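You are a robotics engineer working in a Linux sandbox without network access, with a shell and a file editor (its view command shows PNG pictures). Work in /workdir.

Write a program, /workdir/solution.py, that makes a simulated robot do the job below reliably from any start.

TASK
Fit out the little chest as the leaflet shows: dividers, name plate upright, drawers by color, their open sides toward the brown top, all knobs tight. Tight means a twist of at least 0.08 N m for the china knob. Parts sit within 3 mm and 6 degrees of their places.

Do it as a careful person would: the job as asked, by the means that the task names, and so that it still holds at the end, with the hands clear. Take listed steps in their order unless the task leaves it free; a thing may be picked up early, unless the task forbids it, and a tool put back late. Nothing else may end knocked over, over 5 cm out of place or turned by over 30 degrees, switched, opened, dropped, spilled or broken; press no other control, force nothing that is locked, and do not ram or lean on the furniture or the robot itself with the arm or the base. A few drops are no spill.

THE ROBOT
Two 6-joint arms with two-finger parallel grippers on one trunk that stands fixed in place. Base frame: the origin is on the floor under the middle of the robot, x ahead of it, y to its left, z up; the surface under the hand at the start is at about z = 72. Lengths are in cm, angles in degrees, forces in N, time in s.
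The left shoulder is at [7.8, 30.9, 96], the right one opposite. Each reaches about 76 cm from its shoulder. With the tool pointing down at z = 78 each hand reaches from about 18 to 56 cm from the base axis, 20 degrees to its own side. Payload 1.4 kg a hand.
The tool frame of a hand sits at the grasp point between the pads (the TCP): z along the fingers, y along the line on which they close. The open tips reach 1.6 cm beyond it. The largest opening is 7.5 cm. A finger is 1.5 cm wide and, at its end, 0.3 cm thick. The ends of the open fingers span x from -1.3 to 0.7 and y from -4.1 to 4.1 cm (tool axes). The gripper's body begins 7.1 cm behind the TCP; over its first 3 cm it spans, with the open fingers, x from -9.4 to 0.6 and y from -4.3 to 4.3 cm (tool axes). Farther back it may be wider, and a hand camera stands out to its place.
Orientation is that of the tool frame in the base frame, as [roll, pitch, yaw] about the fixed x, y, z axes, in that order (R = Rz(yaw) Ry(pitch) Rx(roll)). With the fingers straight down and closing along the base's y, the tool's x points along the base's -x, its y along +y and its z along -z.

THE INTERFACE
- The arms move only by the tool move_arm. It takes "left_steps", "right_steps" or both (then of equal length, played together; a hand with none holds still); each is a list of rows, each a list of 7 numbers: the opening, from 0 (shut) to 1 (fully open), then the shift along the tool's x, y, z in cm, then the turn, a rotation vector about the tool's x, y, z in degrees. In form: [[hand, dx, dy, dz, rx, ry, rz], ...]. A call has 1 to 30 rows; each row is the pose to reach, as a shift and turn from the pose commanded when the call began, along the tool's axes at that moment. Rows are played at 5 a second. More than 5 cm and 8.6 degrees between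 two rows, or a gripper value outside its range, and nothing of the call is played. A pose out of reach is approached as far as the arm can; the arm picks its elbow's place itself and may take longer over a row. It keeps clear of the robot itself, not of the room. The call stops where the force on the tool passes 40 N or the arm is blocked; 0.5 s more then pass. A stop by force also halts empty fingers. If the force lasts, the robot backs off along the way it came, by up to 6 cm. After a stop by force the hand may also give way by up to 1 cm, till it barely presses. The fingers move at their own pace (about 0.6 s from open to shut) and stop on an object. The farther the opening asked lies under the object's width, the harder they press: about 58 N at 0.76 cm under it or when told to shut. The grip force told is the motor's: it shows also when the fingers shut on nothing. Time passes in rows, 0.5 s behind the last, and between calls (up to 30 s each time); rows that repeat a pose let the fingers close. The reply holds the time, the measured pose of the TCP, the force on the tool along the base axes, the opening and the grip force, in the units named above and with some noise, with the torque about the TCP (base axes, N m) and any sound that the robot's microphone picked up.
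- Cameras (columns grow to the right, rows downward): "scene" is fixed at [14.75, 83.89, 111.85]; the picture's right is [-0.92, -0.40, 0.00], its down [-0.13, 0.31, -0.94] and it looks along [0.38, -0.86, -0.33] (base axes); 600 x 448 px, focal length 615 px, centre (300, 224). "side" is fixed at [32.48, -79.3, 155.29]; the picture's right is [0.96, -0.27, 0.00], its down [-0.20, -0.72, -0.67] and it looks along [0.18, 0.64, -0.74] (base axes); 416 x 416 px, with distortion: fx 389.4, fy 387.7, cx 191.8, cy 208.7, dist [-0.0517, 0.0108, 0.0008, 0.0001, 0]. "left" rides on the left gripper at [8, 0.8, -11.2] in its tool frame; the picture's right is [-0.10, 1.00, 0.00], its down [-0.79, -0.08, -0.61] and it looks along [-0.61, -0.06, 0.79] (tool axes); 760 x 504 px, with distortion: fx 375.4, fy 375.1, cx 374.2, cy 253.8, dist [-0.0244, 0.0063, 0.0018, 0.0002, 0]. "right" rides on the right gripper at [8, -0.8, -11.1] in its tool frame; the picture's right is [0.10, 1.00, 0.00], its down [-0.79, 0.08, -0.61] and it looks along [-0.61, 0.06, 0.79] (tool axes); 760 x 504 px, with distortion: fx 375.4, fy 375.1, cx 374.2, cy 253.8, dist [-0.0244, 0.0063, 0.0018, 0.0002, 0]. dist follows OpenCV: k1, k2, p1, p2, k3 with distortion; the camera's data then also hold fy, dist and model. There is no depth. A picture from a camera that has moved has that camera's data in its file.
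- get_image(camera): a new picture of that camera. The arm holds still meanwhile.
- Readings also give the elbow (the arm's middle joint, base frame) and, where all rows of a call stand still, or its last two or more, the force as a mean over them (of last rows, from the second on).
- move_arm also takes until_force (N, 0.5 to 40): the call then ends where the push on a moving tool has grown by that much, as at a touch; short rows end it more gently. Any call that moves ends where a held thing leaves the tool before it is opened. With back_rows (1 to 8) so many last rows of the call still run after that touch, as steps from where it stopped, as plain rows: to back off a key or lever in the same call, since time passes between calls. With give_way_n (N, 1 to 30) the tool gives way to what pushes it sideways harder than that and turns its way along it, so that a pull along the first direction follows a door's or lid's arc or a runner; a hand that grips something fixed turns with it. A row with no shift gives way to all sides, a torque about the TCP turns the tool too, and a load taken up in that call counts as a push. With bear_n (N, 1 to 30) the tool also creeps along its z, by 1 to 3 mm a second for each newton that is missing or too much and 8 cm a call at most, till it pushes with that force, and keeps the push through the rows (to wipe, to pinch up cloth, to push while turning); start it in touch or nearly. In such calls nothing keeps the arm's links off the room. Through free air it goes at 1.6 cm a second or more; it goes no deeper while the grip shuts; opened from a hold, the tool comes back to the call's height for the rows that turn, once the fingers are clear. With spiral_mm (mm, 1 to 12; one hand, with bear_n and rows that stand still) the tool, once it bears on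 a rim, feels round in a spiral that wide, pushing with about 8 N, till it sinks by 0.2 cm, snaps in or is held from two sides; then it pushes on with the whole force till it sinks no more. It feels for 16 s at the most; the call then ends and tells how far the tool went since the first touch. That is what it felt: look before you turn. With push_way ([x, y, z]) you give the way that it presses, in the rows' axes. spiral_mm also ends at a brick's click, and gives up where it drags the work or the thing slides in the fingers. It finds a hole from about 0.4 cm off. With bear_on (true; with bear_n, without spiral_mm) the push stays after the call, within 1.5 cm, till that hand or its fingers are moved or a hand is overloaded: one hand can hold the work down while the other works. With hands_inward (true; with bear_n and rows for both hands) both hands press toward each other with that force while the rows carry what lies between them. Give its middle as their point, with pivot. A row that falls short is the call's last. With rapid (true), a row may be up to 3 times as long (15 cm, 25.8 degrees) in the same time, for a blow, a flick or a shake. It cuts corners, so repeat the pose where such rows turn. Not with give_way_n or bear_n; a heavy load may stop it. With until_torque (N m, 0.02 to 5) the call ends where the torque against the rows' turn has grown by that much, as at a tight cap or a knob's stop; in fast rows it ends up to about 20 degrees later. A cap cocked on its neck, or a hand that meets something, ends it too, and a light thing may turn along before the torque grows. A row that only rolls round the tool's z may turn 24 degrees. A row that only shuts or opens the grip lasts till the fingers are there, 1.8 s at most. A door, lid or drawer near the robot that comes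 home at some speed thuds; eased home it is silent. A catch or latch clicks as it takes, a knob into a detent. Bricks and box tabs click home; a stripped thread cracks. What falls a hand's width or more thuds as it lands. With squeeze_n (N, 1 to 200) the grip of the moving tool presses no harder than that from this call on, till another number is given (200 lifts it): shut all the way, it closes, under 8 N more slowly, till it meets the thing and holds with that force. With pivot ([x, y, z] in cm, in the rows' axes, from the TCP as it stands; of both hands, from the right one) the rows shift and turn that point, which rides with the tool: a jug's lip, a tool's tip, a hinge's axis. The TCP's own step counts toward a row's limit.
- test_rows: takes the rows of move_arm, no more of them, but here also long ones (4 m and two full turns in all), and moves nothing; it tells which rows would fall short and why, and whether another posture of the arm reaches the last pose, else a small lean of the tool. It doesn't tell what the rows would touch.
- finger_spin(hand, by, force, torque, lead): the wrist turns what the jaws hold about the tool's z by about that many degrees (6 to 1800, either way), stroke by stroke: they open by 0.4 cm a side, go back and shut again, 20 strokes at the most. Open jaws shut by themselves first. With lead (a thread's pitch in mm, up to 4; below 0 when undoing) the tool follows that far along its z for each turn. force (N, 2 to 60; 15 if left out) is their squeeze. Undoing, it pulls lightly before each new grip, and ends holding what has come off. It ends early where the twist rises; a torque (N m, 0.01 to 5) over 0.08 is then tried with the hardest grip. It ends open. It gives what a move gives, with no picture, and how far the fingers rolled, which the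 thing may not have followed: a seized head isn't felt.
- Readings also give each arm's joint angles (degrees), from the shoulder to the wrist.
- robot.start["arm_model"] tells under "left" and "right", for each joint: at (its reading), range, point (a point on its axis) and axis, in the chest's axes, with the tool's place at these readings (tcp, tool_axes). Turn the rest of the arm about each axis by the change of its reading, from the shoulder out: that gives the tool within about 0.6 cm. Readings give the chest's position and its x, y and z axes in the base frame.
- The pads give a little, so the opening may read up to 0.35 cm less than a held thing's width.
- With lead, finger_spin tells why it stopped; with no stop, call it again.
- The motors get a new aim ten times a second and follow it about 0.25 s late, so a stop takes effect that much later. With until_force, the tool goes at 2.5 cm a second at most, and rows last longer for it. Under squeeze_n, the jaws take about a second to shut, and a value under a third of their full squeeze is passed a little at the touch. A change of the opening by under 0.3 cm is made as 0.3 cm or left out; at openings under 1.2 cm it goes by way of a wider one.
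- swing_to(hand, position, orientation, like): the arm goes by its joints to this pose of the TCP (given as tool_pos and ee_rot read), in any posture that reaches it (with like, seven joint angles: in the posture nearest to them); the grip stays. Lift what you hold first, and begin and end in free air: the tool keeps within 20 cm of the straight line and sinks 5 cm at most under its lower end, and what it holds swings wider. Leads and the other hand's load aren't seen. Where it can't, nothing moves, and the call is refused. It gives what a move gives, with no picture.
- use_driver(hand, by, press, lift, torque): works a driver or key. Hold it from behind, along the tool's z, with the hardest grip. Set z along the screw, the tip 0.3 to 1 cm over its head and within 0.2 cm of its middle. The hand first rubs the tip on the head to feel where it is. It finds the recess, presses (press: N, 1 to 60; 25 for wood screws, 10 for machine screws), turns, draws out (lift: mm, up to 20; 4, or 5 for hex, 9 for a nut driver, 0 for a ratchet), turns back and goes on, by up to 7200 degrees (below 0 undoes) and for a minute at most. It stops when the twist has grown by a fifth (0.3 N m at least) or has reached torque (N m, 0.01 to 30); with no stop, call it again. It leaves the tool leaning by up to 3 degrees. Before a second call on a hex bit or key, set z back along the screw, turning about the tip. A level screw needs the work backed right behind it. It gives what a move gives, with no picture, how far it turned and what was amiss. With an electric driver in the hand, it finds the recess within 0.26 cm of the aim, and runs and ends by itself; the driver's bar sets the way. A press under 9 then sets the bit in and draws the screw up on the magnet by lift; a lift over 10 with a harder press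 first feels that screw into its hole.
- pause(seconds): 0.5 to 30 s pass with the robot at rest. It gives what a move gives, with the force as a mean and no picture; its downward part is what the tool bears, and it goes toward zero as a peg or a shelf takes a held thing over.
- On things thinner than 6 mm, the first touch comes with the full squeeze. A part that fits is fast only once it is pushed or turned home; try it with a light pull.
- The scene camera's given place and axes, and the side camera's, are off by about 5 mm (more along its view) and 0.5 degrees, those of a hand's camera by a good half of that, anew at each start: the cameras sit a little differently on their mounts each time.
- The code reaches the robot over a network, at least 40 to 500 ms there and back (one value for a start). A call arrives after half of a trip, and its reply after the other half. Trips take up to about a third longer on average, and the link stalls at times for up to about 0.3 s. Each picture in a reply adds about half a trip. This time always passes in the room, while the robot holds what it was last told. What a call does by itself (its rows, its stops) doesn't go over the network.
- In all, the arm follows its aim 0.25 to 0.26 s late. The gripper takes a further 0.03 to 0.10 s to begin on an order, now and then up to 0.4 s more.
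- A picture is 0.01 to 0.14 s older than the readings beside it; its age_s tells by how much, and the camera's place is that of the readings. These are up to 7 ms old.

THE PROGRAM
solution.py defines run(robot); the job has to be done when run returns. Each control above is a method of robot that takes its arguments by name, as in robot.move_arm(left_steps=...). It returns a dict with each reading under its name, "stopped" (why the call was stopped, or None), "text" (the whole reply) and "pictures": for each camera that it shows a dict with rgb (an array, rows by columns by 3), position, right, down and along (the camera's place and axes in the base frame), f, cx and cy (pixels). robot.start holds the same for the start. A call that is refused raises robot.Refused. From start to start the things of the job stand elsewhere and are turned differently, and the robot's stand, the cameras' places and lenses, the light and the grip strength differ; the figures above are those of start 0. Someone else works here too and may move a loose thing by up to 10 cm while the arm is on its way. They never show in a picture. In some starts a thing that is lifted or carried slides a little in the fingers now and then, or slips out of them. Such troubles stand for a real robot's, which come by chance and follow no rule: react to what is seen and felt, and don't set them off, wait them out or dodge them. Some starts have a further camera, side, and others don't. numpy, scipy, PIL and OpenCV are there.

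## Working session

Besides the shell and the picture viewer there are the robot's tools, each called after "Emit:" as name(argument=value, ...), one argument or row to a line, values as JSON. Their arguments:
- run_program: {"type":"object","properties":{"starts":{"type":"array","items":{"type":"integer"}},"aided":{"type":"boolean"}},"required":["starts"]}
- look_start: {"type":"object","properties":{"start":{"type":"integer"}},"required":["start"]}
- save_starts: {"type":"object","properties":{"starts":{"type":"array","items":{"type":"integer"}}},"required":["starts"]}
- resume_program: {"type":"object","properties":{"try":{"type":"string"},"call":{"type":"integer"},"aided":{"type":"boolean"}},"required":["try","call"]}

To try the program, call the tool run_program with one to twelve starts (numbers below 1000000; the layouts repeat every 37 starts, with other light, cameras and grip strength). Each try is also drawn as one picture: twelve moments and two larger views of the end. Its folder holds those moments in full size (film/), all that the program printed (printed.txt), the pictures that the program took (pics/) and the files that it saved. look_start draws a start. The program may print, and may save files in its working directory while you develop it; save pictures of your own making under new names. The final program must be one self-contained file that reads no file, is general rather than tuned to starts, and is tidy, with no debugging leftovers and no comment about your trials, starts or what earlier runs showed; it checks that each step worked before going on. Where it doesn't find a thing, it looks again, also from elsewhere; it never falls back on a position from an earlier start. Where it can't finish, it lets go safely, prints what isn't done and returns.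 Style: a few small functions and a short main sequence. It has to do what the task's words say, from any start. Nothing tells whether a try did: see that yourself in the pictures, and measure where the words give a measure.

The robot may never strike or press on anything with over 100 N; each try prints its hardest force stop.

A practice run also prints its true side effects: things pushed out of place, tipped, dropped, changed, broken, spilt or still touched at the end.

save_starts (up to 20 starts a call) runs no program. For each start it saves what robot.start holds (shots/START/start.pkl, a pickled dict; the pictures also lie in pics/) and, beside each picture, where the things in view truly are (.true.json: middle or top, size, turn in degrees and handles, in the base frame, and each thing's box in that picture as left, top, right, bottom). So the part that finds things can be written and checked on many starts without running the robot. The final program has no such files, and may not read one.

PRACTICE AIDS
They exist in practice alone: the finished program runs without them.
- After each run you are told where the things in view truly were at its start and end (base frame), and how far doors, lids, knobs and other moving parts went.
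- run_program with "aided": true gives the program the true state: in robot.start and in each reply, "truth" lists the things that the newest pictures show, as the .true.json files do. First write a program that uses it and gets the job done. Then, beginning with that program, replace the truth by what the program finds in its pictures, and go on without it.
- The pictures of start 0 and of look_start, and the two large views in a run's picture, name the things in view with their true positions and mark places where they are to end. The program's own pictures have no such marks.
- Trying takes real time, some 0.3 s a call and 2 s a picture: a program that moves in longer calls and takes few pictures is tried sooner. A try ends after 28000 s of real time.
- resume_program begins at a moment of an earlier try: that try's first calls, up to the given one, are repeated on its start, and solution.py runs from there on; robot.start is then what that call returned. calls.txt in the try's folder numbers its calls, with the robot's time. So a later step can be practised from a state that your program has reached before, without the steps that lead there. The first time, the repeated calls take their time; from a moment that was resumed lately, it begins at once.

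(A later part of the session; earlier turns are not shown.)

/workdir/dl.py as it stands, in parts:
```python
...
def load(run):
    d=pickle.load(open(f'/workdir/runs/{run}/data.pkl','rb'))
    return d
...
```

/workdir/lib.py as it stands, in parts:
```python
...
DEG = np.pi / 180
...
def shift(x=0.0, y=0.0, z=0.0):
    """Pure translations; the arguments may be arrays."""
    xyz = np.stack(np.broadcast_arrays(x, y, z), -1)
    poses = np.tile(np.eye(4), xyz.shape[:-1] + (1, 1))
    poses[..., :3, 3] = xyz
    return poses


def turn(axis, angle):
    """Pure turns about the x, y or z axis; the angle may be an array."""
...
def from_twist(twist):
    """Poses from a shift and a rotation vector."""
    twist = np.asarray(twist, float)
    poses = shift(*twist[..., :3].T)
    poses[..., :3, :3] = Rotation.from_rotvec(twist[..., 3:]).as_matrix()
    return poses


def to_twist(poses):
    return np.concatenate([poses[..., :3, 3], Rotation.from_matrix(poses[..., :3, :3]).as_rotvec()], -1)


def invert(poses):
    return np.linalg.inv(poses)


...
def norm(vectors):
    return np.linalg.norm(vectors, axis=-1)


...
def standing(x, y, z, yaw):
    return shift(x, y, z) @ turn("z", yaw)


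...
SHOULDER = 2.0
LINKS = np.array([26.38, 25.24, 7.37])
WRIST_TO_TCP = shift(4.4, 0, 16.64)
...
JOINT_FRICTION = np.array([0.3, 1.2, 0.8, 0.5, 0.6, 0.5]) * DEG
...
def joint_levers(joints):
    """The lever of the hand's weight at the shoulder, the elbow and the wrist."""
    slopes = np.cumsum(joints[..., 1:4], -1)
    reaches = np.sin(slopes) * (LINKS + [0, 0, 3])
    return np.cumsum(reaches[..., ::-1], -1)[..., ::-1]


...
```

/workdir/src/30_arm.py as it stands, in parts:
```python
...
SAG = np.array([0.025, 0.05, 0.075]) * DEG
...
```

```bash
cd /workdir && cat src/30_arm.py src/40_shapes.py src/50_calibrate.py build.py dev_data.py
```

```text
# ---------------------------------------------------------------- an arm

FULL_GAP = 7.5
SAG = np.array([0.025, 0.05, 0.075]) * DEG
WOBBLE = np.outer([(-1) ** (row // 2) * (2.2 - 0.22 * (row // 2)) for row in range(18)],
                  JOINT_FRICTION * [1, 1, -1, 1, 1, 1])


def true_joints(joints, errors):
    """The joints' true angles, given their readings and the arm's errors."""
    bent = joints + errors[:6]
    bent[..., 1:4] += joint_levers(joints) * (SAG + errors[6:9])
    return bent


def true_pose(joints, side, errors):
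    return shift(*errors[9:12]) @ forward(true_joints(joints, errors), side)


def read_pose(reply, name):
    pose = shift(*reply[name + "_tool_pos"])
    pose[:3, :3] = Rotation.from_euler("xyz", reply[name + "_ee_rot"], degrees=True).as_matrix()
    return pose


def read_camera(picture):
    pose = shift(*picture["position"])
    pose[:3, :3] = Rotation.from_matrix(np.c_[picture["right"], picture["down"], picture["along"]]).as_matrix()
    return pose


class Arm:
    """One arm with its camera. All poses are true ones: the readings are corrected by `errors`, which
    holds the joints' offsets, their sag and the shift of the arm's base."""

    def __init__(self, robot, name):
        self.robot, self.name = robot, name
        self.side = 1 if name == "left" else -1
        self.errors = np.zeros(12)
        self.opening = 1.0
        self.take_reply(robot.start)
        self.aim = self.joints
        self.read_mount = invert(read_pose(robot.start, name)) @ read_camera(robot.start["pictures"][name])
        self.mount = self.read_mount

    def take_reply(self, reply):
        self.reply = reply
        self.joints = backward(read_pose(reply, self.name), self.side)
        self.gap = reply[self.name + "_finger_gap"]

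    @property
    def tool(self):
        return true_pose(self.joints, self.side, self.errors)

    def solve(self, poses):
        """The readings at which the tool truly has these poses."""
        wanted = backward(shift(*-self.errors[9:12]) @ poses, self.side)
        joints = wanted - self.errors[:6]
        return joints + wanted - true_joints(joints, self.errors)

    def room(self, poses):
        return joint_room(self.solve(poses))

    def rows(self, path):
        steps = to_twist(invert(forward(self.aim, self.side)) @ forward(path, self.side))
        return np.c_[np.full(len(path), self.opening), steps[:, :3], steps[:, 3:] / DEG].tolist()

    def play(self, path, **options):
        """Plays joint angles, one row each, and tells why it was stopped, if it was."""
        for part in np.array_split(path, len(path) // 22 + 1):
            self.take_reply(self.robot.move_arm(**{self.name + "_steps": self.rows(part)}, **options))
            lost = norm(forward(part[-1], self.side)[:3, 3] - forward(self.joints, self.side)[:3, 3]) > 4
            self.aim = self.joints if self.reply["stopped"] or lost else part[-1]
            if self.reply["stopped"] or lost:
                return self.reply["stopped"] or "fell short"
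        return None

    def spaced(self, path, step):
        """Rows from the aim through the path, at most a step in cm and 7 degrees apart."""
        path = np.vstack([self.aim, path])
        poses = forward(path, self.side)
        moves = to_twist(invert(poses[:-1]) @ poses[1:])
        way = np.r_[0, np.cumsum(np.maximum(norm(moves[:, :3]) / step, norm(moves[:, 3:]) / (7 * DEG)) + 1e-6)]
        marks = np.linspace(0, way[-1], int(way[-1]) + 2)[1:]
        return np.stack([np.interp(marks, way, column) for column in path.T], -1)

    def line(self, pose, step=2.0, wobble=0.0, **options):
        """Moves straight to a pose. A dying wobble at the end shakes the joints free of their friction."""
        path = self.solve(blend(true_pose(self.aim, self.side, self.errors), pose, np.linspace(0, 1, 13)[1:]))
        return self.follow(path, step, wobble, **options)

    def follow(self, path, step, wobble, **options):
        rows = self.spaced(path, step)
        if wobble:
            rows = np.vstack([rows, path[-1] + wobble * WOBBLE, path[-1]])
        stopped = self.play(rows, **options)
        if wobble and not stopped:
            self.aim = (self.aim + self.joints) / 2
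        return stopped

    def swing(self, pose, wobble=0.0):
        """Goes by the joints to a pose, no lower on the way than at the lower end."""
        path = self.aim + np.outer(np.linspace(0, 1, 21), self.solve(pose) - self.aim)
        poses = forward(path, self.side)
        sunk = np.maximum(poses[[0, -1], 2, 3].min() - poses[:, 2, 3], 0)
        raised = backward(shift(z=sunk) @ poses, self.side)
        path = np.where((joint_room(raised) > 0)[:, None], raised, path)
        return self.follow(path[1:], 4.0, wobble)

    def set_gap(self, gap, rows=3, **options):
        self.opening = min(gap / FULL_GAP, 1.0)
        return self.play(np.tile(self.aim, (rows, 1)), **options)

    def look(self, masked=True):
        picture = self.robot.get_image(camera=self.name)["pictures"][self.name]
        self.joints = backward(read_camera(picture) @ invert(self.read_mount), self.side)
        view = View(picture, self.tool @ self.mount)
        view.arm, view.joints = self, self.joints
        if masked:
            view.mask_gripper(self.tool, self.gap)
        return view


# ---------------------------------------------------------------- the things' shapes

RIM = 5.2
FLOOR = 0.8
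CELL_X, CELL_Y = 5.9, 5.1


def rectangle(x0, x1, y0, y1, z):
    return [(x0, y0, z), (x1, y0, z), (x1, y1, z), (x0, y1, z), (x0, y0, z)]


def circle(x, y, z, radius, corners=12):
    radius /= np.cos(np.pi / corners)
    return [(x + radius * np.cos(a), y + radius * np.sin(a), z) for a in np.linspace(0, 2 * np.pi, corners + 1)]


def chest_shape():
    """The chest lies on its back; the origin is under the middle of its cavity, y points to the brown top."""
    lines = [rectangle(-9.8, 9.8, -6.05, 8.25, RIM), rectangle(-10.4, 10.4, 8.3, 9.15, 5.8)]
    boxes = [[(-9.8, -6.05, 0), (9.8, 8.25, FLOOR)], [(-10.4, 8.3, 0), (10.4, 9.15, 5.8)],
             [(-9.8, -6.05, 0), (9.8, -5.15, RIM)], [(-9.8, 5.15, 0), (9.8, 8.25, RIM)]]
    for side in (-1, 1):
        boxes.append([(side * 8.9, -6.05, 0), (side * 9.8, 8.25, RIM)])
        lines += [[(side * 9.8, -6.05, 0), (side * 9.8, -6.05, RIM)], [(side * 10.4, 9.15, 0), (side * 10.4, 9.15, 5.8)]]
        for a, b in ((-4.85, -0.31), (0.31, 4.85)):
            boxes.append([(side * 8.6, a, 0), (side * 9.8, b, RIM)])
            lines += [[(side * 8.6, a, z), (side * 8.6, b, z)] for z in (FLOOR, RIM)]
        for a, b in ((-8.6, -3.26), (-2.64, 2.64), (3.26, 8.6)):
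            boxes.append([(a, side * 4.85, 0), (b, side * 5.85, RIM)])
            lines += [[(a, side * 4.85, z), (b, side * 4.85, z)] for z in (FLOOR, RIM)]
        grooves = [(side * 8.6, y) for y in (-0.31, 0.31)] + [(x, side * 4.85) for x in (-3.26, -2.64, 2.64, 3.26)]
        lines += [[(x, y, FLOOR), (x, y, RIM)] for x, y in grooves]
    return Shape(lines, boxes, step=0.3)


def divider_shape(half, notches, notches_up):
    """A divider stands on its origin's level and runs along x."""
    edge, other = (4.4, 0) if notches_up else (0, 4.4)
    outline = [(-half, other), (-half, edge)]
    for x in notches:
        outline += [(x - 0.31, edge), (x - 0.31, 2.2), (x + 0.31, 2.2), (x + 0.31, edge)]
    outline += [(half, edge), (half, other), (-half, other)]
    lines = [[(x, y, z) for x, z in outline] for y in (-0.25, 0.25)]
    lines += [[(x, -0.25, z), (x, 0.25, z)] for x, z in outline[:-1]]
    ends = np.array([x for x, z in outline if z == edge]).reshape(-1, 2)
    boxes = [[(-half, -0.25, 2.2), (half, 0.25, other)]] + [[(a, -0.25, edge), (b, 0.25, other)] for a, b in ends]
    return Shape(lines, boxes, step=0.2)


def plate_shape():
    """The plate's origin is under its middle, y points to the top of its word."""
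    lines = [line for z in (0.02, 1.0) for side in (-1, 1)
             for line in ([(-2.5, side, z), (2.5, side, z)], [(2.7 * side, -0.8, z), (2.7 * side, 0.8, z)])]
    lines += [circle(x, 0, 1, 0.29, 8) for x in (-2.1, 2.1)]
    return Shape(lines, [[(-2.7, -1, 0), (2.7, 1, 1)]], step=0.15)


def drawer_shape():
    """A drawer stands on its origin's level with its front up, y points to its open side."""
    lines = [line for z in (4.29, 5.17) for side in (-1, 1) for line in (
        [(-2.6, 2.42 * side, z), (2.6, 2.42 * side, z)], [(2.82 * side, -2.2, z), (2.82 * side, 2.2, z)])]
    lines += [rectangle(-2.56, 2.56, -2.2, 2.2, 0)]
    lines += [[(x, y, 0), (x, y, 4.25)] for x in (-2.56, 2.56) for y in (-2.2, 2.2)]
    lines += [[(-2.25, 2.2, 4.25), (-2.25, 2.2, 0.3), (2.25, 2.2, 0.3), (2.25, 2.2, 4.25)]]
    boxes = [[(-2.82, -2.42, 4.29), (2.82, 2.42, 5.17)], [(-2.56, -2.2, 0), (2.56, 2.2, 4.3)],
             [(-0.3, -0.3, 5), (0.3, 0.3, 6.2)]]
    return Shape(lines, boxes)


class KnobShape(Shape):
    """A knob stands on its origin. It is a turned body, so its outline depends on the eye."""
    RADII = np.array([0, 0.3, 0.8, 0.62, 0.62, 1.0, 1.15, 1.13, 0.8, 0])
    HEIGHTS = np.array([0, 0, 0, 0.5, 0.95, 1.15, 1.45, 1.93, 2.3, 2.4])

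    def __init__(self):
        super().__init__([[(0, 0, 0), (0, 0, 2.8)]], [[(-1, -1, 1), (1, 1, 2.4)], [(-0.7, -0.7, 0), (0.7, 0.7, 1)]])
        way = np.arange(32) * np.pi / 16
        outward = np.c_[np.cos(way), np.sin(way), 0 * way]
        self.rings = self.RADII[:, None, None] * outward + self.HEIGHTS[:, None, None] * [0, 0, 1]
        self.around = np.cross([0, 0, np.pi / 16], self.rings)
        self.upward = np.diff(self.rings, axis=0) / 2

    def edges(self, eye):
        facing = (np.cross(self.around[2], self.upward) * (eye - self.rings[1:])).sum(2) > 0
        on_ring = facing[:-1] != facing[1:]
        on_ring[:2] |= facing[0]
        on_ring[6] |= unit(eye)[2] > 0.65
        on_ring[2:4] = False
        on_band = (facing != np.roll(facing, 1, axis=1)) & (self.RADII[1:] * self.RADII[:-1] > 0)[:, None]
        starts, pieces = self.rings[:-1][on_band], self.upward[on_band]
        points = np.vstack([self.rings[1:-1][on_ring], starts + 0.5 * pieces, starts + 1.5 * pieces])
        tangents = np.vstack([self.around[1:-1][on_ring], pieces, pieces])
        rises = (self.HEIGHTS[:, None] - points[:, 2]) / (eye[2] - points[:, 2] + 1e-9)
        crossings = points[:, :2] + rises[..., None] * (eye - points)[:, :2]
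        hidden = ((rises > 1e-6) & (norm(crossings) < self.RADII[:, None] - 0.02)).any(0)
        return points[~hidden], tangents[~hidden]


CHEST = chest_shape()
LONG_DIVIDER = divider_shape(8.85, (-2.95, 2.95), True)
SHORT_DIVIDER = divider_shape(5.1, (0,), False)
PLATE = plate_shape()
DRAWER = drawer_shape()
KNOB = KnobShape()


# ---------------------------------------------------------------- calibration

ERROR_SPREAD = np.r_[[3 * DEG] * 6, [0.03 * DEG] * 3, [1.0] * 3]
SURVEY = [(25, 44, 99, 0, -5), (42, 46, 97, -10, 5), (42, 18, 97, 5, 0), (25, 16, 99, -15, -5)]


def rest_pose(arm):
    return pointing_down(22, 48 * arm.side, 98)


def survey_poses(arm):
    return [pointing_down(x, y * arm.side, z, yaw * arm.side * DEG, pitch * DEG) for x, y, z, yaw, pitch in SURVEY]


def fit_mount(arm):
    """Finds where the camera truly sits, from the fingers' outlines at two gaps."""
    views = []
    for gap in (FULL_GAP, 3):
        arm.set_gap(gap)
        views.append((arm.look(masked=False), finger_shape(arm.gap)))
        views[-1][0].camera = arm.read_mount
    spread, fits = [0.3, 0.3, 0.4, *[0.25 * DEG] * 3], []
    for x, y in zip(*grid([-0.3, 0, 0.3], [-0.3, 0, 0.3])):
        tool = shift(x, y)
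        for (view, fingers), reaches in zip(views * 2, [(8, 5, 3, 2), (2,)] * 2):
            fit = fit_shape(fingers, tool, view, spread, reaches, anchor=np.eye(4))
            tool = fit.pose
        fits.append(fit)
    best = max(fits, key=lambda fit: fit.quality)
    arm.mount = invert(best.pose) @ arm.read_mount
    return best.quality > 0.85


def spot_chest(view, poses, radius):
    """The best fit of the chest near any of the poses."""
    scans = sorted((scan(CHEST, pose, view, radius) for pose in poses), key=lambda found: -found[0])
    firsts = [pose for _, pose in scans[:4]]
    return best_fit(CHEST, [*firsts, firsts[0] @ turn("z", np.pi)], view, loose(3, 6), 30, reaches=(12, 8, 5, 3, 2))


def search_chest(views):
    """The chest's pose from the view that shows it best, or None."""
    x, y, yaw = grid([30, 42, 54], [-12, 0, 12, 24], np.arange(36) * 10 * DEG)
    fits = [spot_chest(view, standing(x, y, TABLE, yaw), 7) for view in views]
    best = max(fits, key=lambda fit: fit.evidence * (fit.quality > 0.75))
    return best.pose if best.quality > 0.75 else None


def viewing_poses(arm, target, distance, yaws, pitches, tilts=(0,)):
    """Tool poses from which the camera sees the target clear of the fingers."""
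    yaw, pitch, tilt = grid(yaws, pitches, tilts)
    sight = arm.mount[:3, 3] + distance * np.array([-np.sin(22 * DEG), 0, np.cos(22 * DEG)])
    return pointing_down(*target, yaw, pitch) @ turn("x", tilt) @ shift(*-sight)


def calibration_poses(arm, chest, count):
    """Views of the chest whose joint angles differ as much as they can, ordered by the wrist's roll."""
    middle = carry(chest, np.array([[0, 1.2, RIM]]))[0]
    poses = np.vstack([viewing_poses(arm, middle, distance, np.arange(-180, 180, 15) * DEG,
                                     np.array([-15, 0, 15]) * DEG, np.array([-15, 0, 15]) * DEG)
                       for distance in (24, 32)])
    usable = (arm.room(poses) > 6 * DEG) & (poses[:, 2, 3] > 86) & (poses[:, 0, 3] > 24)
    poses = poses[usable & (poses[:, 0, 3] < middle[0] + 3) & (poses[:, 1, 3] * arm.side > -18)]
    joints = arm.solve(poses) * [2, 2, 1, 2, 2, 1]
    chosen = [int(joints[:, 5].argmin())]
    while len(chosen) < count:
        chosen.append(int(norm(joints[:, None] - joints[chosen]).min(1).argmax()))
    return poses[sorted(chosen, key=lambda index: joints[index, 5])]


def fit_errors(arms, sightings, chest):
    """Fits the arms' errors and the chest's place to sightings: (arm, joints, chest in the tool's axes).
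    Gives the chest's pose and each sighting's misfit."""
    def misfits(values):
        errors = dict(zip(arms, values[3:].reshape(-1, 12)))
        seen = np.array([true_pose(joints, arm.side, errors[arm]) @ local for arm, joints, local in sightings])
        return to_twist(invert(standing(*values[:2], TABLE, values[2])) @ seen) * [1, 1, 1, 15, 15, 15]

    def residuals(values):
        sizes = misfits(values) / 0.1
        sizes /= (1 + (sizes ** 2).sum(1, keepdims=True) / 25) ** 0.25
        return np.r_[sizes.ravel(), values[3:] / np.tile(ERROR_SPREAD, len(arms))]

    first = np.r_[chest[:2, 3], yaw_of(chest), np.concatenate([arm.errors for arm in arms])]
    values = least_squares(residuals, first, x_scale=np.r_[1, 1, 0.05, np.tile(ERROR_SPREAD, len(arms))]).x
    for arm, errors in zip(arms, values[3:].reshape(-1, 12)):
        arm.errors = errors
    return standing(*values[:2], TABLE, values[2]), norm(misfits(values))


def survey(arm, poses):
    """Views from the poses, past the shut fingers."""
    arm.opening = 0.0
    views = []
    for pose in poses:
        arm.swing(pose)
        views.append(arm.look())
    return views


def calibrate(arms):
    """Fits the arms' errors to views of the chest. Gives the chest's pose and all views."""
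    views, sightings = [], []
    for arm in arms:
        arm.swing(pointing_down(38, 24 * arm.side, 91))
        fit_mount(arm)
        views += survey(arm, survey_poses(arm))
        chest = search_chest(views[-len(SURVEY):])
        if chest is None:
            raise Trouble("the chest isn't in sight")
        for view in survey(arm, calibration_poses(arm, chest, 7)):
            fit = spot_chest(view, chest @ turn("z", np.arange(-12, 13, 4) * DEG), 8)
            views.append(view)
            if fit.quality > 0.75:
                sightings.append((arm, view.joints, arm.mount @ invert(view.camera) @ fit.pose))
        arm.swing(rest_pose(arm))
    chest, misfits = fit_errors(arms, sightings, chest)
    for view in views:
        view.camera = true_pose(view.joints, view.arm.side, view.arm.errors) @ view.arm.mount
    return chest, views, misfits


import glob,sys,os
def lib(): return ''.join(open(f).read() for f in sorted(glob.glob('/workdir/src/*.py')))
src=lib()
open('/workdir/lib.py','w').write(src)
extra=''.join(open(f).read()+'\n' for f in sys.argv[1:])
if extra or 'def run(' in src: open('/workdir/solution.py','w').write(src.rstrip()+'\n'+('\n\n'+extra if extra else ''))
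import pickle,time
np.set_printoptions(precision=2,suppress=True,linewidth=200)
class Rec:
    def __init__(s,robot): s.r=robot; s.start=robot.start; s.Refused=robot.Refused; s.last=None
    def __getattr__(s,n):
        def f(**k):
            s.last=getattr(s.r,n)(**k); return s.last
        return f
LOG=[]
_look=Arm.look
def look(a,masked=True):
    v=_look(a,masked); p=a.robot.last['pictures'][a.name]
    LOG.append(dict(tag='',h=a.name,joints=a.joints,aim=a.aim,gap=a.gap,pic=dict(p,rgb=cv2.imencode('.png',p['rgb'])[1]),masked=masked)); return v
Arm.look=look
def run(robot):
    robot=Rec(robot)
    arms=[Arm(robot,'right'),Arm(robot,'left')]
    for a in arms: a.swing(rest_pose(a))
    t=time.process_time()
    chest,views,mis=calibrate(arms); print(len(mis),mis,time.process_time()-t)
    for a in arms: print(a.errors[:9]/DEG,a.errors[9:])
    pickle.dump(dict(log=[e for e in LOG if e['masked']],truth=robot.start['truth'],chest=chest,arms={a.name:(a.errors,a.mount,a.read_mount) for a in arms}),open('data.pkl','wb'))
```

```bash
cd /workdir && cat dl.py c1.py c2.py bun.py mont.py; ls runs | tail -30
```

```text
from lib import *
import pickle
np.set_printoptions(precision=2,suppress=True,linewidth=200)
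def load(run):
    d=pickle.load(open(f'/workdir/runs/{run}/data.pkl','rb'))
    return d
def view_of(d,e,errors=None,mask=True):
    er,mount,rm=d['arms'][e['h']]
    if errors is not None: er=errors
    pic=dict(e['pic']); pic['rgb']=cv2.imdecode(pic['rgb'],1)
    tool=true_pose(e['joints'],1 if e['h']=='left' else -1,er)
    v=View(pic,tool@mount); v.tool=tool; v.raw=cv2.undistort(pic['rgb'],np.array([[v.focal[0],0,v.centre[0]],[0,v.focal[1],v.centre[1]],[0,0,1]]),np.array(pic['dist'],float))
    if mask: v.mask_gripper(tool,e['gap'])
    return v
def crop(v,pt,r=60,s=5,shapes=(),gamma=1):
    c=v.project(np.array(pt,float)).round().astype(int)
    src=getattr(v,'raw',None)
    if src is None: src=v.rgb.clip(0,255).astype(np.uint8)
    im=cv2.copyMakeBorder(src[:,:,::-1],300,300,300,300,0)
    c=np.clip(c,[-200,-200],[960,700])
    im=im[c[1]+300-r:c[1]+300+r,c[0]+300-r:c[0]+300+r]
    im=cv2.resize(im,None,fx=s,fy=s,interpolation=cv2.INTER_CUBIC)
    if gamma!=1: im=(255*(im/255.)**gamma).astype(np.uint8)
    for k,(sh,pose) in enumerate(shapes):
        P,_=sh.edges(carry(invert(pose),v.eye[None])[0])
        for p in (v.project(carry(pose,P))-c+r+.5)*s-.5: cv2.circle(im,tuple((p*4).round().astype(int)),4,[(0,255,0),(255,0,0),(0,0,255)][k%3],-1,cv2.LINE_AA,2)
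    return np.ascontiguousarray(im[::-1,::-1])
from dl import *
import glob
S={}
for r in sorted(glob.glob('runs/009_*')):
    d=load(r[5:]); ch=d['chest']; L=[]
    for i,e in enumerate(d['log']):
        v=view_of(d,e)
        if not v.shows(place(ch,[0,0,5])[None])[0]: continue
        f=spot_chest(v,ch@turn('z',np.arange(-4,5,4)*DEG),3)
        if f.quality>.75: L.append(dict(i=i,h=e['h'],joints=e['joints'],aim=e['aim'],local=invert(v.tool)@f.pose,q=f.quality,n=f.count,cal=i%11>=4))
    t=d['truth'][0]
    S[r[5:]]=dict(L=L,chest=ch,arms=d['arms'],truth=standing(*t['centre'][:2],72,t['yaw']*DEG)@shift(y=-.75))
pickle.dump(S,open('sight.pkl','wb'))
from dl import *
S=pickle.load(open('sight.pkl','rb'))
for r in ('009_start1','009_start28','009_start20','009_start4'):
    s=S[r]; print(r, to_twist(invert(s['truth'])@s['chest']))
    for e in s['L']:
        side=1 if e['h']=='left' else -1
        tool=s['truth']@invert(e['local'])
        dq=(backward(tool,side)-e['joints'])/DEG
        m=to_twist(invert(s['chest'])@true_pose(e['joints'],side,s['arms'][e['h']][0])@e['local'])
        print(e['i'],e['h'][0],'%.2f'%e['q'],(e['joints']/DEG).round(0),'dq',dq,'lag',((e['aim']-e['joints'])/DEG).round(1),m[:3],m[3:]/DEG)
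from dl import *
def bundle(make,par,items,fixed=(),reaches=(5,3,2,2),prior=.3):
    """items: list of [view,pose]; make(par)->Shape with constant point count"""
    names=[k for k in par if k not in fixed]; p0=dict(par)
    for reach in reaches:
        sh=make(par); J=[]
        for k in names:
            q=dict(par); q[k]+=1e-4; s2=make(q); assert len(s2.points)==len(sh.points); J.append((s2.points-sh.points)/1e-4)
        J=np.stack(J,-1)
        H=np.eye(len(names))/prior**2; g=np.array([p0[k]-par[k] for k in names])/prior**2; qs=[]
        for it in items:
            v,pose=it[:2]
            f=fit_shape(sh,pose,v,loose(1,5),(reach,reach)); it[1]=pose=f.pose; qs.append(f.quality)
            idx=np.nonzero(~behind(sh.points,carry(invert(pose),v.eye[None])[0],sh.boxes)&v.shows(carry(pose,sh.points)))[0]
            n,t,w=v.find_edges(carry(pose,sh.points[idx]),sh.tangents[idx]@pose[:3,:3].T,reach)
            e,S=edge_errors(pose,v,sh.points[idx],n,t); w=w/(1+(4*e/reach)**2)
            A=np.einsum('ni,nik->nk',S[:,:3],J[idx])
            Hs=(S.T*w)@S+np.diag(1/loose(1,5)**2)*1e-2; B=(A.T*w)@S
            H+=(A.T*w)@A-B@np.linalg.solve(Hs,B.T); g+=(A.T*w)@e-B@np.linalg.solve(Hs,(S.T*w)@e)
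        dx=np.linalg.solve(H,g)
        for k,x in zip(names,dx): par[k]+=x
        print({k:round(float(par[k]),3) for k in names},np.round(np.mean(qs),3))
    print('sd',dict(zip(names,np.round(np.sqrt(np.diag(np.linalg.inv(H))),3))))
    return par,qs
class Fixed(Shape):
    def __init__(s,lines,boxes,n=10):
        P=[];T=[]
        for line in lines:
            for a,b in itertools.pairwise(np.array(line,float)):
                P.append(a+np.outer((np.arange(n)+1)/(n+1),b-a)); T.append(np.tile(unit(b-a),(n,1)))
        s.points=np.vstack(P); s.tangents=np.vstack(T); s.boxes=np.sort(np.array(boxes,float),axis=1)
def multi(sh,pose,v,d=1,sp=loose(1.5,6),reaches=(10,7,5,3,2)):
    best=None
    for x,y in zip(*grid([0,-d,d],[0,-d,d])):
        f=fit_shape(sh,pose@shift(x,y),v,sp,reaches)
        if best is None or f.evidence>best.evidence: best=f
    return best
import sys,cv2,numpy as np
def mont(files,out='v/m.png',cols=3,scale=0.85,rot=False,crop=None):
    ims=[]
    for f in files:
        im=cv2.imread(f) if isinstance(f,str) else f
        if crop: im=im[crop[1]:crop[3],crop[0]:crop[2]]
        if rot: im=im[::-1,::-1]
        im=cv2.resize(im,None,fx=scale,fy=scale,interpolation=cv2.INTER_CUBIC if scale>1 else cv2.INTER_AREA)
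        if isinstance(f,str): cv2.putText(im,f.split('/')[-1][:-4],(4,16),0,0.55,(0,255,255),1,cv2.LINE_AA)
        ims.append(im)
    h=max(i.shape[0] for i in ims); w=max(i.shape[1] for i in ims)
    cols=min(cols,len(ims)); rows=-(-len(ims)//cols)
    M=np.zeros((rows*h,cols*w,3),np.uint8)
    for k,i in enumerate(ims): M[k//cols*h:k//cols*h+i.shape[0],k%cols*w:k%cols*w+i.shape[1]]=i
    cv2.imwrite('/workdir/'+out,M)
if __name__=='__main__':
    mont(sys.argv[3:],cols=int(sys.argv[1]),scale=float(sys.argv[2]))
003_start4
004_start26
005_start11
005_start26
006_start10
006_start5
007_start23
007_start25
008_start12
008_start4
009_start1
009_start12
009_start14
009_start20
009_start26
009_start28
009_start29
009_start32
009_start34
009_start35
009_start4
009_start6
```

View /workdir/start0/pics/000_side.png

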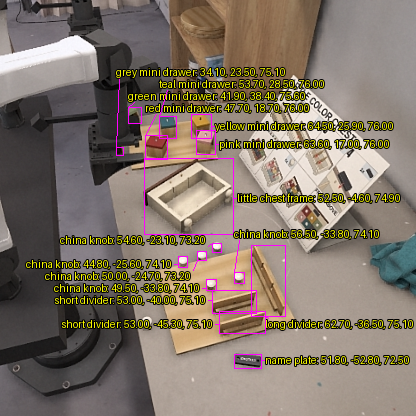

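```bash
cd /workdir && python c2.py | head -50; python - <<'E'
import pickle
d=pickle.load(open('/workdir/runs/009_start26/data.pkl','rb'))
for t in d['truth']: print({k:v for k,v in t.items() if k!='box'})
E
```

```text
009_start1 [ 0.59 -1.41  0.    0.    0.   -0.03]
3 r 0.96 [32.  5. 82. 97. -1. 18.] dq [-2.78  4.91 -4.46  5.58  0.08 -0.16] lag [ 0.2 -0.6  0.7 -1.  -0.3 -0.8] [ 0.18 -0.17  0.32] [-0.19  0.05  0.46]
4 r 0.94 [  53.   38.   58.   67.   -5. -110.] dq [-3.2   4.82 -6.59  9.04 -0.88 -0.84] lag [ 0.5  0.6 -0.1 -0.8 -0.2 -0.3] [-0.19 -0.3  -0.06] [-0.16  0.05  0.25]
5 r 0.99 [ 66.  43.  38.  87.  19. -73.] dq [-3.21  2.98 -3.08  5.95 -0.81 -1.12] lag [ 0.2  1.6 -2.4  1.5  0.4  0.5] [ 0.07 -0.12  0.12] [-0.05  0.02  0.15]
6 r 0.92 [ 51.  60.  16.  92. -12. -54.] dq [ -1.38   8.8  -16.21  14.74  -0.71   0.64] lag [-0.3  0.5  0.5 -0.  -0.5  0.6] [ 0.13  1.29 -0.45] [-0.06 -0.13 -0.06]
7 r 0.96 [ 48.  31.  58.  71. -10.  17.] dq [-2.65  4.94 -6.2   8.54 -0.93 -0.81] lag [-0.2 -0.9  0.  -0.2  0.2  0.4] [ 0.11 -0.1   0.05] [-0.44  0.01 -0.22]
8 r 0.98 [ 42.  48.  28.  91. -18.  75.] dq [ -1.67   6.7  -11.21  11.91  -0.62   0.16] lag [-0.1  1.2 -1.4  1.  -0.3  0.5] [ 0.1   0.73 -0.33] [-0.32 -0.11 -0.16]
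9 r 0.97 [ 65.  50.  23.  95.  18. 106.] dq [-3.11  4.87 -6.82  8.14 -0.83 -1.08] lag [ 0.1  0.3 -0.7 -0.1  0.5  0.5] [ 0.02 -0.06  0.12] [0.15 0.25 0.09]
10 r 0.93 [ 45.  38.  65.  57. -10. 108.] dq [-2.64  5.16 -7.12  9.27 -0.96 -0.74] lag [ 0.3 -1.4  0.6 -0.3 -0.1  0.7] [-0.13 -0.06 -0.02] [-0.4  -0.02 -0.16]
11 l 0.97 [29.  4. 84. 95. -2. 29.] dq [ 0.16  1.54 -2.11  2.07  1.01 -5.09] lag [ 0.2 -0.7  0.4  0.4 -0.3  0.3] [-0.27 -0.53 -0.39] [-0.47  0.38  0.11]
13 l 0.97 [-16.  33.  47.  97.   0. -21.] dq [ 1.11  1.37 -2.34  2.5   0.5  -4.3 ] lag [-0.2  0.4 -0.2  0.2 -0.3 -0.5] [-0.19 -0.09 -0.11] [-0.43  0.23 -0.  ]
15 l 0.94 [ -19.    7.   91.   75.   14. -109.] dq [ 0.87  1.33 -1.85  2.43  0.09 -4.25] lag [ 0.3  0.4  0.6 -0.6  0.5 -0.5] [-0.07  0.   -0.09] [-0.16 -0.26  0.26]
16 l 0.95 [-31.  42.  58.  92.  -3. -78.] dq [ 1.31  1.65 -2.76  2.71  0.15 -4.4 ] lag [ 0.   1.  -0.7  0.3 -0.3  0.6] [ 0.   -0.03  0.01] [-0.18 -0.19 -0.25]
17 l 0.97 [-54.   3. 100.  68. -19. -25.] dq [ 1.79  0.84 -0.86  1.84  0.37 -3.67] lag [-0.3 -0.9  0.4  0.  -0.5  0.5] [0.05 0.1  0.03] [-0.03 -0.1  -0.08]
18 l 0.98 [-22.  10. 105.  49.  16.   8.] dq [ 1.14  1.27 -1.85  2.72  0.23 -4.02] lag [0.4 0.6 0.2 0.  0.7 0.5] [-0.04 -0.03 -0.07] [-0.09 -0.2   0.2 ]
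19 l 0.94 [-43.  41.  61.  88.  -7.  31.] dq [ 1.37  1.43 -2.1   2.32 -0.01 -4.41] lag [-0.3  0.8 -0.8  0.4 -0.6  0.3] [0.04 0.01 0.07] [-0.31 -0.27 -0.29]
20 l 0.93 [-46.  -2. 125.  37. -10. 107.] dq [ 2.04  0.94 -0.92  1.8   0.68 -3.38] lag [-0.2 -0.7  0.8 -0.7 -0.4  0.5] [0.02 0.01 0.07] [-0.02  0.02  0.03]
21 l 0.90 [-27.  23.  87.  74.  14. 109.] dq [ 1.18  1.47 -2.29  2.67  0.05 -4.11] lag [ 0.3  0.2  0.1 -0.3  0.3  0.2] [ 0.01 -0.04 -0.02] [-0.07 -0.32  0.14]
009_start28 [-0.35 -0.79  0.    0.    0.   -0.01]
0 r 0.93 [-29.   3.  85.  94.   2. -29.] dq [ 3.81  4.43 -4.65  5.99  1.23  1.99] lag [-0.   0.2 -0.2  0.5  0.4 -0. ] [ 1.55 -1.04  1.17] [-0.93  0.63 -0.16]
2 r 0.98 [16. 33. 47. 95. -1. 21.] dq [-0.11  6.14 -9.39  9.12  1.63 -1.92] lag [ 0.2  1.  -0.9  2.2  0.6  0.3] [ 0.68 -0.59  0.16] [-0.84 -0.23 -0.18]
3 r 0.87 [32.  5. 83. 96. -1. 18.] dq [-2.92  4.81 -4.97  5.91  1.97 -4.98] lag [ 0.1  0.1 -0.4 -0.2 -0.4 -0.5] [ 0.04 -0.65  0.7 ] [-0.67 -0.72 -0.42]
4 r 0.98 [  40.   44.   50.   69.   -5. -109.] dq [ -1.38   6.11 -10.3   11.27   1.38  -2.94] lag [ 0.3  0.7 -0.3 -0.4 -0.4 -0.4] [-0.22 -0.35  0.03] [ 0.12 -0.01  0.03]
5 r 0.95 [ 52.  60.  24.  84.  19. -72.] dq [-1.05  4.41 -7.84  9.76  1.4  -2.64] lag [ 0.2  1.6 -2.   1.2  0.7  0.6] [-0.04 -0.02 -0.16] [ 0.17 -0.13  0.1 ]
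6 r 0.98 [ 33.  62.  19.  82. -14.   2.] dq [-0.59  5.09 -9.16 11.14  1.64 -2.18] lag [-0.2 -0.7 -0.4 -0.1 -0.5  0.4] [-0.04  0.4  -0.16] [-0.03  0.06  0.05]
7 r 0.94 [50. 48. 32. 84. 16.  5.] dq [-1.42  4.87 -7.7   9.11  1.06 -3.03] lag [ 0.1 -0.9 -0.   0.5  0.5  0.4] [ 0.04 -0.26  0.23] [ 0.22 -0.32  0.  ]
8 r 0.92 [ 27.  62.  20.  84. -18.  75.] dq [-0.42  4.86 -9.02 11.03  1.74 -2.07] lag [-0.2  0.5 -0.1  0.  -0.5  0.7] [ 0.08  0.45 -0.3 ] [-0.22  0.02  0.01]
9 r 0.98 [ 44.  56.  30.  81.  18. 100.] dq [-0.85  4.92 -8.3   9.83  1.42 -2.51] lag [ 0.  -0.9 -0.1 -0.1  0.3  0.5] [0.07 0.12 0.03] [ 0.17 -0.11  0.  ]
10 r 0.93 [ 33.  35.  54.  70.  -9. 110.] dq [-0.65  5.1  -7.31  8.66  1.78 -2.77] lag [ 0.  -0.9 -0.   0.1 -0.3  0.8] [ 0.14 -0.38  0.41] [-0.82  0.12 -0.43]
11 l 0.94 [29.  4. 84. 94. -2. 29.] dq [-0.09  1.21 -1.33  2.34  1.58  0.25] lag [ 0.4 -0.4 -0.   0.6 -0.2  0.8] [-0.64 -0.58 -0.71] [-0.59  1.08 -0.06]
12 l 0.93 [22. 31. 50. 92.  2. 31.] dq [ 0.45  2.18 -3.27  3.84  1.35  0.39] lag [ 0.1  0.8 -1.   0.6  0.5  0.7] [-0.56 -0.45 -0.66] [-0.17  1.1  -0.29]
13 l 0.98 [-16.  33.  47.  97.   1. -21.] dq [ 0.61  2.   -3.43  3.65  0.55  0.98] lag [-0.3  0.8 -0.5  0.3 -0.6 -0.5] [-0.33 -0.08 -0.15] [-0.29  0.42  0.08]
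15 l 0.95 [ -21.   40.   44.   87.   14. -111.] dq [ 0.45  2.69 -4.95  5.03 -0.05  0.92] lag [ 0.2  0.8 -0.9  0.1  0.4 -0.7] [-0.02  0.07 -0.11] [-0.15 -0.29  0.14]
16 l 0.96 [-32.  18.  82.  57.   0. -46.] dq [ 1.06  1.46 -1.86  3.12  0.26  1.32] lag [-0.3 -1.1  0.9 -0.7 -0.6  0.7] [ 0.04 -0.13  0.04] [-0.24  0.08 -0.06]
17 l 0.97 [-46.  40.  47.  85. -20. -33.] dq [ 1.12  1.92 -3.14  3.76  0.13  1.38] lag [-0.3  0.8 -0.9  0.7 -0.6  0.4] [ 0.02 -0.05 -0.01] [-0.25  0.05 -0.08]
18 l 0.94 [-18.  37.  53.  81.  19.  27.] dq [ 0.76  2.17 -3.63  4.15  0.3   1.02] lag [ 0.2 -0.9  0.1  0.   0.7  0.7] [-0.01 -0.03 -0.03] [-0.06  0.04 -0.03]
19 l 0.88 [-43.  58.  29.  93. -14.  76.] dq [ 1.07  4.13 -7.65  6.3   0.13  1.13] lag [-0.2  1.1 -0.9  0.7 -0.3  0.3] [ 0.04 -0.    0.03] [-0.09 -0.15 -0.23]
20 l 0.89 [-43.  30.  85.  47. -14.  96.] dq [ 1.06  1.54 -2.38  3.78  0.49  1.59] lag [ 0.3 -1.   0.5 -0.2  0.4  0.4] [-0.05  0.17  0.12] [ 0.18 -0.12  0.24]
21 l 0.95 [-20.  25.  74.  66.  16.  96.] dq [ 0.85  2.13 -3.33  4.23  0.42  1.2 ] lag [-0.  -0.7 -1.3  1.   0.6  0.1] [-0.02 -0.   -0.03] [0.21 0.01 0.07]
009_start20 [-1.24 -1.01  0.    0.    0.   -0.02]
0 r 0.94 [-29.   4.  84.  95.   2. -29.] dq [ 1.38  3.98 -3.12  3.79 -2.1  -0.29] lag [-0.7 -0.6  0.7  0.1  0.2 -0.7] [-0.41 -1.01 -0.91] [-1.81 -0.48  0.47]
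1 r 0.92 [-22.  31.  49.  93.  -2. -31.] dq [ 0.72  6.71 -8.89  7.24 -1.84 -0.73] lag [-0.2  0.8 -0.2  0.1 -0.5 -0.7] [-0.78 -0.94 -0.63] [-1.63 -0.41  0.41]
2 r 0.94 [16. 33. 47. 97. -0. 21.] dq [-1.06  5.41 -8.66  7.51 -0.77 -2.57] lag [-0.1  0.2 -0.2  0.4  0.5  0.5] [-0.65 -0.68 -0.26] [-0.79  0.    0.44]
4 r 0.95 [  43.   40.   65.   53.    9. -110.] dq [-2.25  2.07 -2.94  4.79 -1.44 -3.79] lag [ 0.2  1.1 -1.1 -0.3  0.6 -0.4] [-0.24  0.32 -0.07] [-0.95 -0.05  0.17]
5 r 0.96 [  25.   53.   23.   91.  -18. -107.] dq [ -0.28   6.55 -11.12  10.53  -0.53  -2.39] lag [-0.2  1.4 -1.4  1.  -0.5  0.2] [0.83 0.04 0.32] [ 0.15 -0.35 -0.15]
6 r 0.99 [ 48.  58.  32.  76.  18. -76.] dq [-1.73  3.95 -7.01  7.29 -0.58 -3.62] lag [-0.1  1.9 -1.5  0.8  0.5  0.2] [-0.26 -0.03 -0.11] [-0.33  0.12  0.12]
7 r 0.96 [ 35.  33.  61.  63.  -3. -53.] dq [-1.48  3.85 -5.87  7.11 -0.96 -3.4 ] lag [-0.3 -0.5 -0.8  0.3 -0.5  0.6] [-0.09 -0.1  -0.01] [-0.13  0.03 -0.12]
8 r 0.97 [ 33.  50.  25.  88.  -6. -27.] dq [ -0.54   5.97 -10.13   9.78  -0.54  -2.64] lag [-0.3  0.9 -0.5  0.3 -0.6  0.7] [ 0.57 -0.18  0.2 ] [ 0.16 -0.15 -0.2 ]
9 r 0.97 [34. 38. 51. 68. -4. 32.] dq [-1.35  4.15 -6.51  7.33 -0.81 -3.25] lag [-0.1 -0.9  0.5 -0.6  0.1  0.4] [-0.25 -0.21 -0.03] [-0.28  0.24 -0.04]
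10 r 0.91 [ 34.  54.  35.  74.   5. 108.] dq [-1.01  5.23 -9.21  9.17 -0.43 -2.83] lag [ 0.2  0.3  0.5 -0.1  0.4  0.5] [ 0.1   0.17 -0.02] [0.07 0.12 0.1 ]
{'name': 'little chest frame', 'centre': [33.4, 7.1, 74.9], 'size': [20.8, 16.8, 5.8], 'yaw': 6.0, 'tilt': 0, 'foot_top_z': [72.0, 77.8]}
{'name': 'long divider', 'centre': [47.7, -21.5, 75.1], 'size': [17.7, 0.5, 4.4], 'yaw': -90.0, 'tilt': 0, 'foot_top_z': [72.9, 77.3]}
{'name': 'short divider', 'centre': [38.0, -25.0, 75.1], 'size': [10.2, 0.5, 4.4], 'yaw': 0.0, 'tilt': 0, 'foot_top_z': [72.9, 77.3]}
{'name': 'short divider', 'centre': [38.0, -30.3, 75.1], 'size': [10.2, 0.5, 4.4], 'yaw': 0.0, 'tilt': 0, 'foot_top_z': [72.9, 77.3]}
{'name': 'name plate', 'centre': [22.0, -36.2, 72.5], 'size': [5.4, 2.0, 1.0], 'yaw': -160.0, 'tilt': 0, 'foot_top_z': [72.0, 73.0]}
{'name': 'red mini drawer', 'centre': [32.5, 35.0, 76.0], 'size': [5.7, 4.9, 6.2], 'yaw': -92.0, 'tilt': 0, 'foot_top_z': [72.9, 79.1]}
{'name': 'yellow mini drawer', 'centre': [43.5, 42.3, 76.0], 'size': [5.7, 4.9, 6.2], 'yaw': -152.0, 'tilt': 0, 'foot_top_z': [72.9, 79.1]}
{'name': 'green mini drawer', 'centre': [19.2, 43.1, 76.0], 'size': [5.7, 4.9, 6.2], 'yaw': 152.0, 'tilt': 0, 'foot_top_z': [72.9, 79.1]}
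{'name': 'pink mini drawer', 'centre': [37.9, 23.9, 75.1], 'size': [5.7, 4.9, 6.2], 'yaw': 124.0, 'tilt': 0, 'foot_top_z': [72.0, 78.2]}
{'name': 'teal mini drawer', 'centre': [32.7, 43.2, 76.0], 'size': [5.7, 4.9, 6.2], 'yaw': -71.0, 'tilt': 0, 'foot_top_z': [72.9, 79.1]}
{'name': 'grey mini drawer', 'centre': [28.6, 23.4, 75.1], 'size': [5.7, 4.9, 6.2], 'yaw': -115.0, 'tilt': 0, 'foot_top_z': [72.0, 78.2]}
{'name': 'china knob', 'centre': [39.8, -7.3, 73.2], 'size': [2.3, 2.2, 2.4], 'yaw': -22.0, 'tilt': 0, 'foot_top_z': [72.0, 74.4]}
{'name': 'china knob', 'centre': [41.5, -18.8, 74.1], 'size': [2.3, 2.2, 2.4], 'yaw': 0.0, 'tilt': 0, 'foot_top_z': [72.9, 75.3]}
{'name': 'china knob', 'centre': [32.6, -5.2, 73.2], 'size': [2.3, 2.2, 2.4], 'yaw': -15.0, 'tilt': 0, 'foot_top_z': [72.0, 74.4]}
{'name': 'china knob', 'centre': [34.5, -18.8, 74.1], 'size': [2.3, 2.2, 2.4], 'yaw': 0.0, 'tilt': 0, 'foot_top_z': [72.9, 75.3]}
{'name': 'china knob', 'centre': [23.7, -4.0, 73.1], 'size': [2.3, 2.2, 2.4], 'yaw': 56.0, 'tilt': 70, 'foot_top_z': [71.2, 74.9]}Exception ignored on flushing sys.stdout:
BrokenPipeError: [Errno 32] Broken pipe
```

```bash
cd /workdir && cat > c3.py <<'E'
from dl import *
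import sys
S=pickle.load(open('sight.pkl','rb'))
def fk(q,side,p,e):
    q=q+p['off']+p['gear']*(q-np.array([0,.5,1,1.3,0,0]))+p['sin']*np.sin(q)+p['cos']*np.cos(q)+p['lash']*np.clip((e['aim']-e['joints'])/JOINT_FRICTION,-1,1)
    q=q.copy(); q[1:4]+=joint_levers(e['joints'])*(SAG+p['sag'])
    L=LINKS+p['link']; sl=np.cumsum(q[1:4])
    w=shift(SHOULDER+p['sh'][0]+np.sin(sl)@L,p['sh'][1],np.cos(sl)@L)
    return standing(6,30*side,96,0)@from_twist(np.r_[p['base'],p['brot']])@turn('z',q[0])@w@turn('y',sl[2])@turn('x',q[4])@turn('z',q[5])@WRIST_TO_TCP@from_twist(np.r_[p['tool'],p['trot']])
SP=dict(off=[5*DEG]*6,sag=[.05*DEG]*3,base=[3]*3,brot=[2*DEG]*3,link=[1]*3,sh=[1,1],tool=[.5]*3,trot=[DEG]*3,gear=[.02]*6,sin=[DEG]*6,cos=[DEG]*6,lash=[.3*DEG]*6)
def fit(r,h,use,sp=SP):
    s=S[r]; L=[e for e in s['L'] if e['h']==h]; side=1 if h=='left' else -1
    spread=np.concatenate([sp[k] for k in use])
    def par(x):
        p={k:np.zeros(len(v)) for k,v in SP.items()}; i=0
        for k in use: p[k]=x[i:i+len(SP[k])]; i+=len(SP[k])
        return p
    def mis(x):
        p=par(x); return np.array([to_twist(invert(s['truth'])@fk(e['joints'],side,p,e)@e['local']) for e in L])*[1,1,1,15,15,15]
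    x=least_squares(lambda x:np.r_[mis(x).ravel()/.1,x/spread],0*spread,x_scale=spread).x
    return par(x),mis(x)
if __name__=='__main__':
  for extra in ([],['brot'],['link','sh'],['tool','trot'],['gear'],['lash']):
    use=['off','sag','base']+extra
    print(extra,np.array([np.sqrt((fit(r,h,use)[1]**2).sum(1).mean()) for r in S for h in('right','left')]))
  for r in S:
    for h in ('right','left'):
        p,m=fit(r,h,['off','sag','base']); print(r,h,p['off']/DEG,p['sag']/DEG,p['base'],norm(m).max().round(2))
E
time python c3.py
```

```text
[] [0.54 0.18 0.17 0.25 0.21 0.2  0.55 0.23 0.18 0.23 0.51 0.26 0.17 0.16 0.28 0.21 0.3  0.24 0.32 0.3  0.14 0.24 0.39 0.3 ]
['brot'] [0.52 0.08 0.15 0.1  0.11 0.16 0.44 0.2  0.11 0.14 0.51 0.17 0.15 0.16 0.15 0.14 0.17 0.17 0.2  0.26 0.12 0.17 0.18 0.13]
['link', 'sh'] [0.45 0.14 0.16 0.2  0.19 0.19 0.45 0.19 0.16 0.22 0.37 0.24 0.16 0.15 0.21 0.2  0.26 0.21 0.23 0.23 0.14 0.21 0.32 0.25]
['tool', 'trot'] [0.5  0.17 0.14 0.21 0.19 0.17 0.49 0.22 0.17 0.2  0.46 0.21 0.16 0.14 0.22 0.17 0.27 0.18 0.26 0.27 0.12 0.21 0.37 0.28]
['gear'] [0.49 0.16 0.17 0.22 0.2  0.19 0.51 0.23 0.17 0.21 0.41 0.24 0.15 0.13 0.26 0.21 0.28 0.2  0.3  0.28 0.13 0.22 0.38 0.28]
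['lash'] [0.39 0.16 0.11 0.22 0.17 0.19 0.51 0.21 0.15 0.2  0.42 0.24 0.12 0.11 0.26 0.2  0.25 0.22 0.29 0.26 0.1  0.2  0.33 0.27]
009_start1 right [ 1.   -1.67 -3.56 10.01 -0.5   3.19] [ 0.01 -0.04  0.04] [ 3.45 -0.47 -2.26] 1.06
009_start1 left [ 0.78 -0.92 -0.63  1.62  0.67 -4.63] [-0.   -0.01  0.02] [0.98 0.13 0.16] 0.26
009_start12 right [ 0.34 -0.51 -1.79  4.35  1.91 -0.48] [-0.01 -0.02  0.02] [ 1.18  0.1  -0.48] 0.28
009_start12 left [-0.57 -2.53  0.24  0.11 -0.23 -5.93] [ 0.03 -0.02  0.06] [0.69 0.67 0.16] 0.44
009_start14 right [ 0.76 -2.26 -0.99  0.48  1.6   3.9 ] [ 0.    0.03 -0.  ] [ 0.94 -0.21 -0.24] 0.29
009_start14 left [ 0.39 -0.89 -0.97  1.57  0.61  5.14] [-0.  0.  0.] [ 0.84 -0.32  0.22] 0.31
009_start20 right [ 1.11 -4.68 -2.49  9.54 -0.85 -0.58] [ 0.05 -0.07 -0.01] [ 3.12 -0.67 -2.28] 0.86
009_start20 left [ 0.36 -1.28 -1.5   3.85 -0.39  2.32] [ 0.01 -0.02 -0.06] [ 1.22 -0.29 -0.22] 0.33
009_start26 right [ 0.09 -1.53 -0.45 -2.29  0.63  0.9 ] [ 0.01 -0.01 -0.01] [-0.82 -0.15  0.24] 0.26
009_start26 left [ 0.47 -1.45 -1.51  3.05  0.24  3.49] [0.01 0.01 0.02] [ 1.26 -0.35 -0.23] 0.37
009_start28 right [  1.29   0.81 -13.06  16.5    1.6   -0.39] [-0.02  0.02  0.12] [ 2.71 -0.35 -4.53] 0.67
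009_start28 left [ 0.77 -2.   -0.58  2.26  0.84  0.99] [ 0.02  0.01 -0.03] [ 1.24 -0.19  0.29] 0.33
009_start29 right [-0.49 -2.01  1.   -1.87  0.04 -0.33] [ 0.01 -0.04 -0.02] [-0.59  0.23  0.23] 0.25
009_start29 left [-0.8  -1.22 -0.57 -3.96  0.65 -3.13] [-0.   -0.05 -0.  ] [-1.56  1.07  0.16] 0.22
009_start32 right [-0.32 -2.74 -0.64 -0.66  0.26 -4.33] [ 0.03  0.02 -0.01] [0.22 0.42 0.48] 0.43
009_start32 left [-0.33 -2.63  0.16 -3.03 -2.62  1.42] [ 0.02 -0.02 -0.04] [-0.92 -0.75  0.33] 0.35
009_start34 right [-0.39 -1.6  -0.    1.41 -1.26 -1.93] [ 0.01  0.01 -0.08] [1.13 0.03 0.54] 0.43
009_start34 left [-0.2  -1.86 -0.23  2.87 -0.47 -1.27] [ 0.01 -0.    0.03] [1.7  0.2  0.16] 0.37
009_start35 right [ 0.4  -1.37 -5.2   5.96  0.53 -1.79] [ 0.02  0.   -0.02] [ 1.27 -0.1  -1.05] 0.45
009_start35 left [ 0.23 -2.99 -2.93  5.08 -0.16  0.51] [ 0.04  0.01 -0.04] [ 1.32 -0.21 -0.68] 0.59
009_start4 right [ 0.7  -1.   -1.1   1.03  1.63 -2.15] [-0.01 -0.01 -0.03] [ 0.51  0.09 -0.07] 0.19
009_start4 left [ 0.29 -1.23 -0.37  1.33  1.82  0.56] [-0.   -0.02  0.  ] [0.72 0.45 0.  ] 0.38
009_start6 right [-0.14 -3.   -2.89  4.5  -1.34 -0.7 ] [ 0.04  0.02 -0.01] [ 1.78 -0.32 -0.51] 0.46
009_start6 left [ 1.05 -3.32 -1.85  4.97  2.6  -3.29] [ 0.03  0.02 -0.04] [ 1.83  0.41 -0.59] 0.37
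real	0m19.728s
user	0m19.831s
sys	0m0.044s
```

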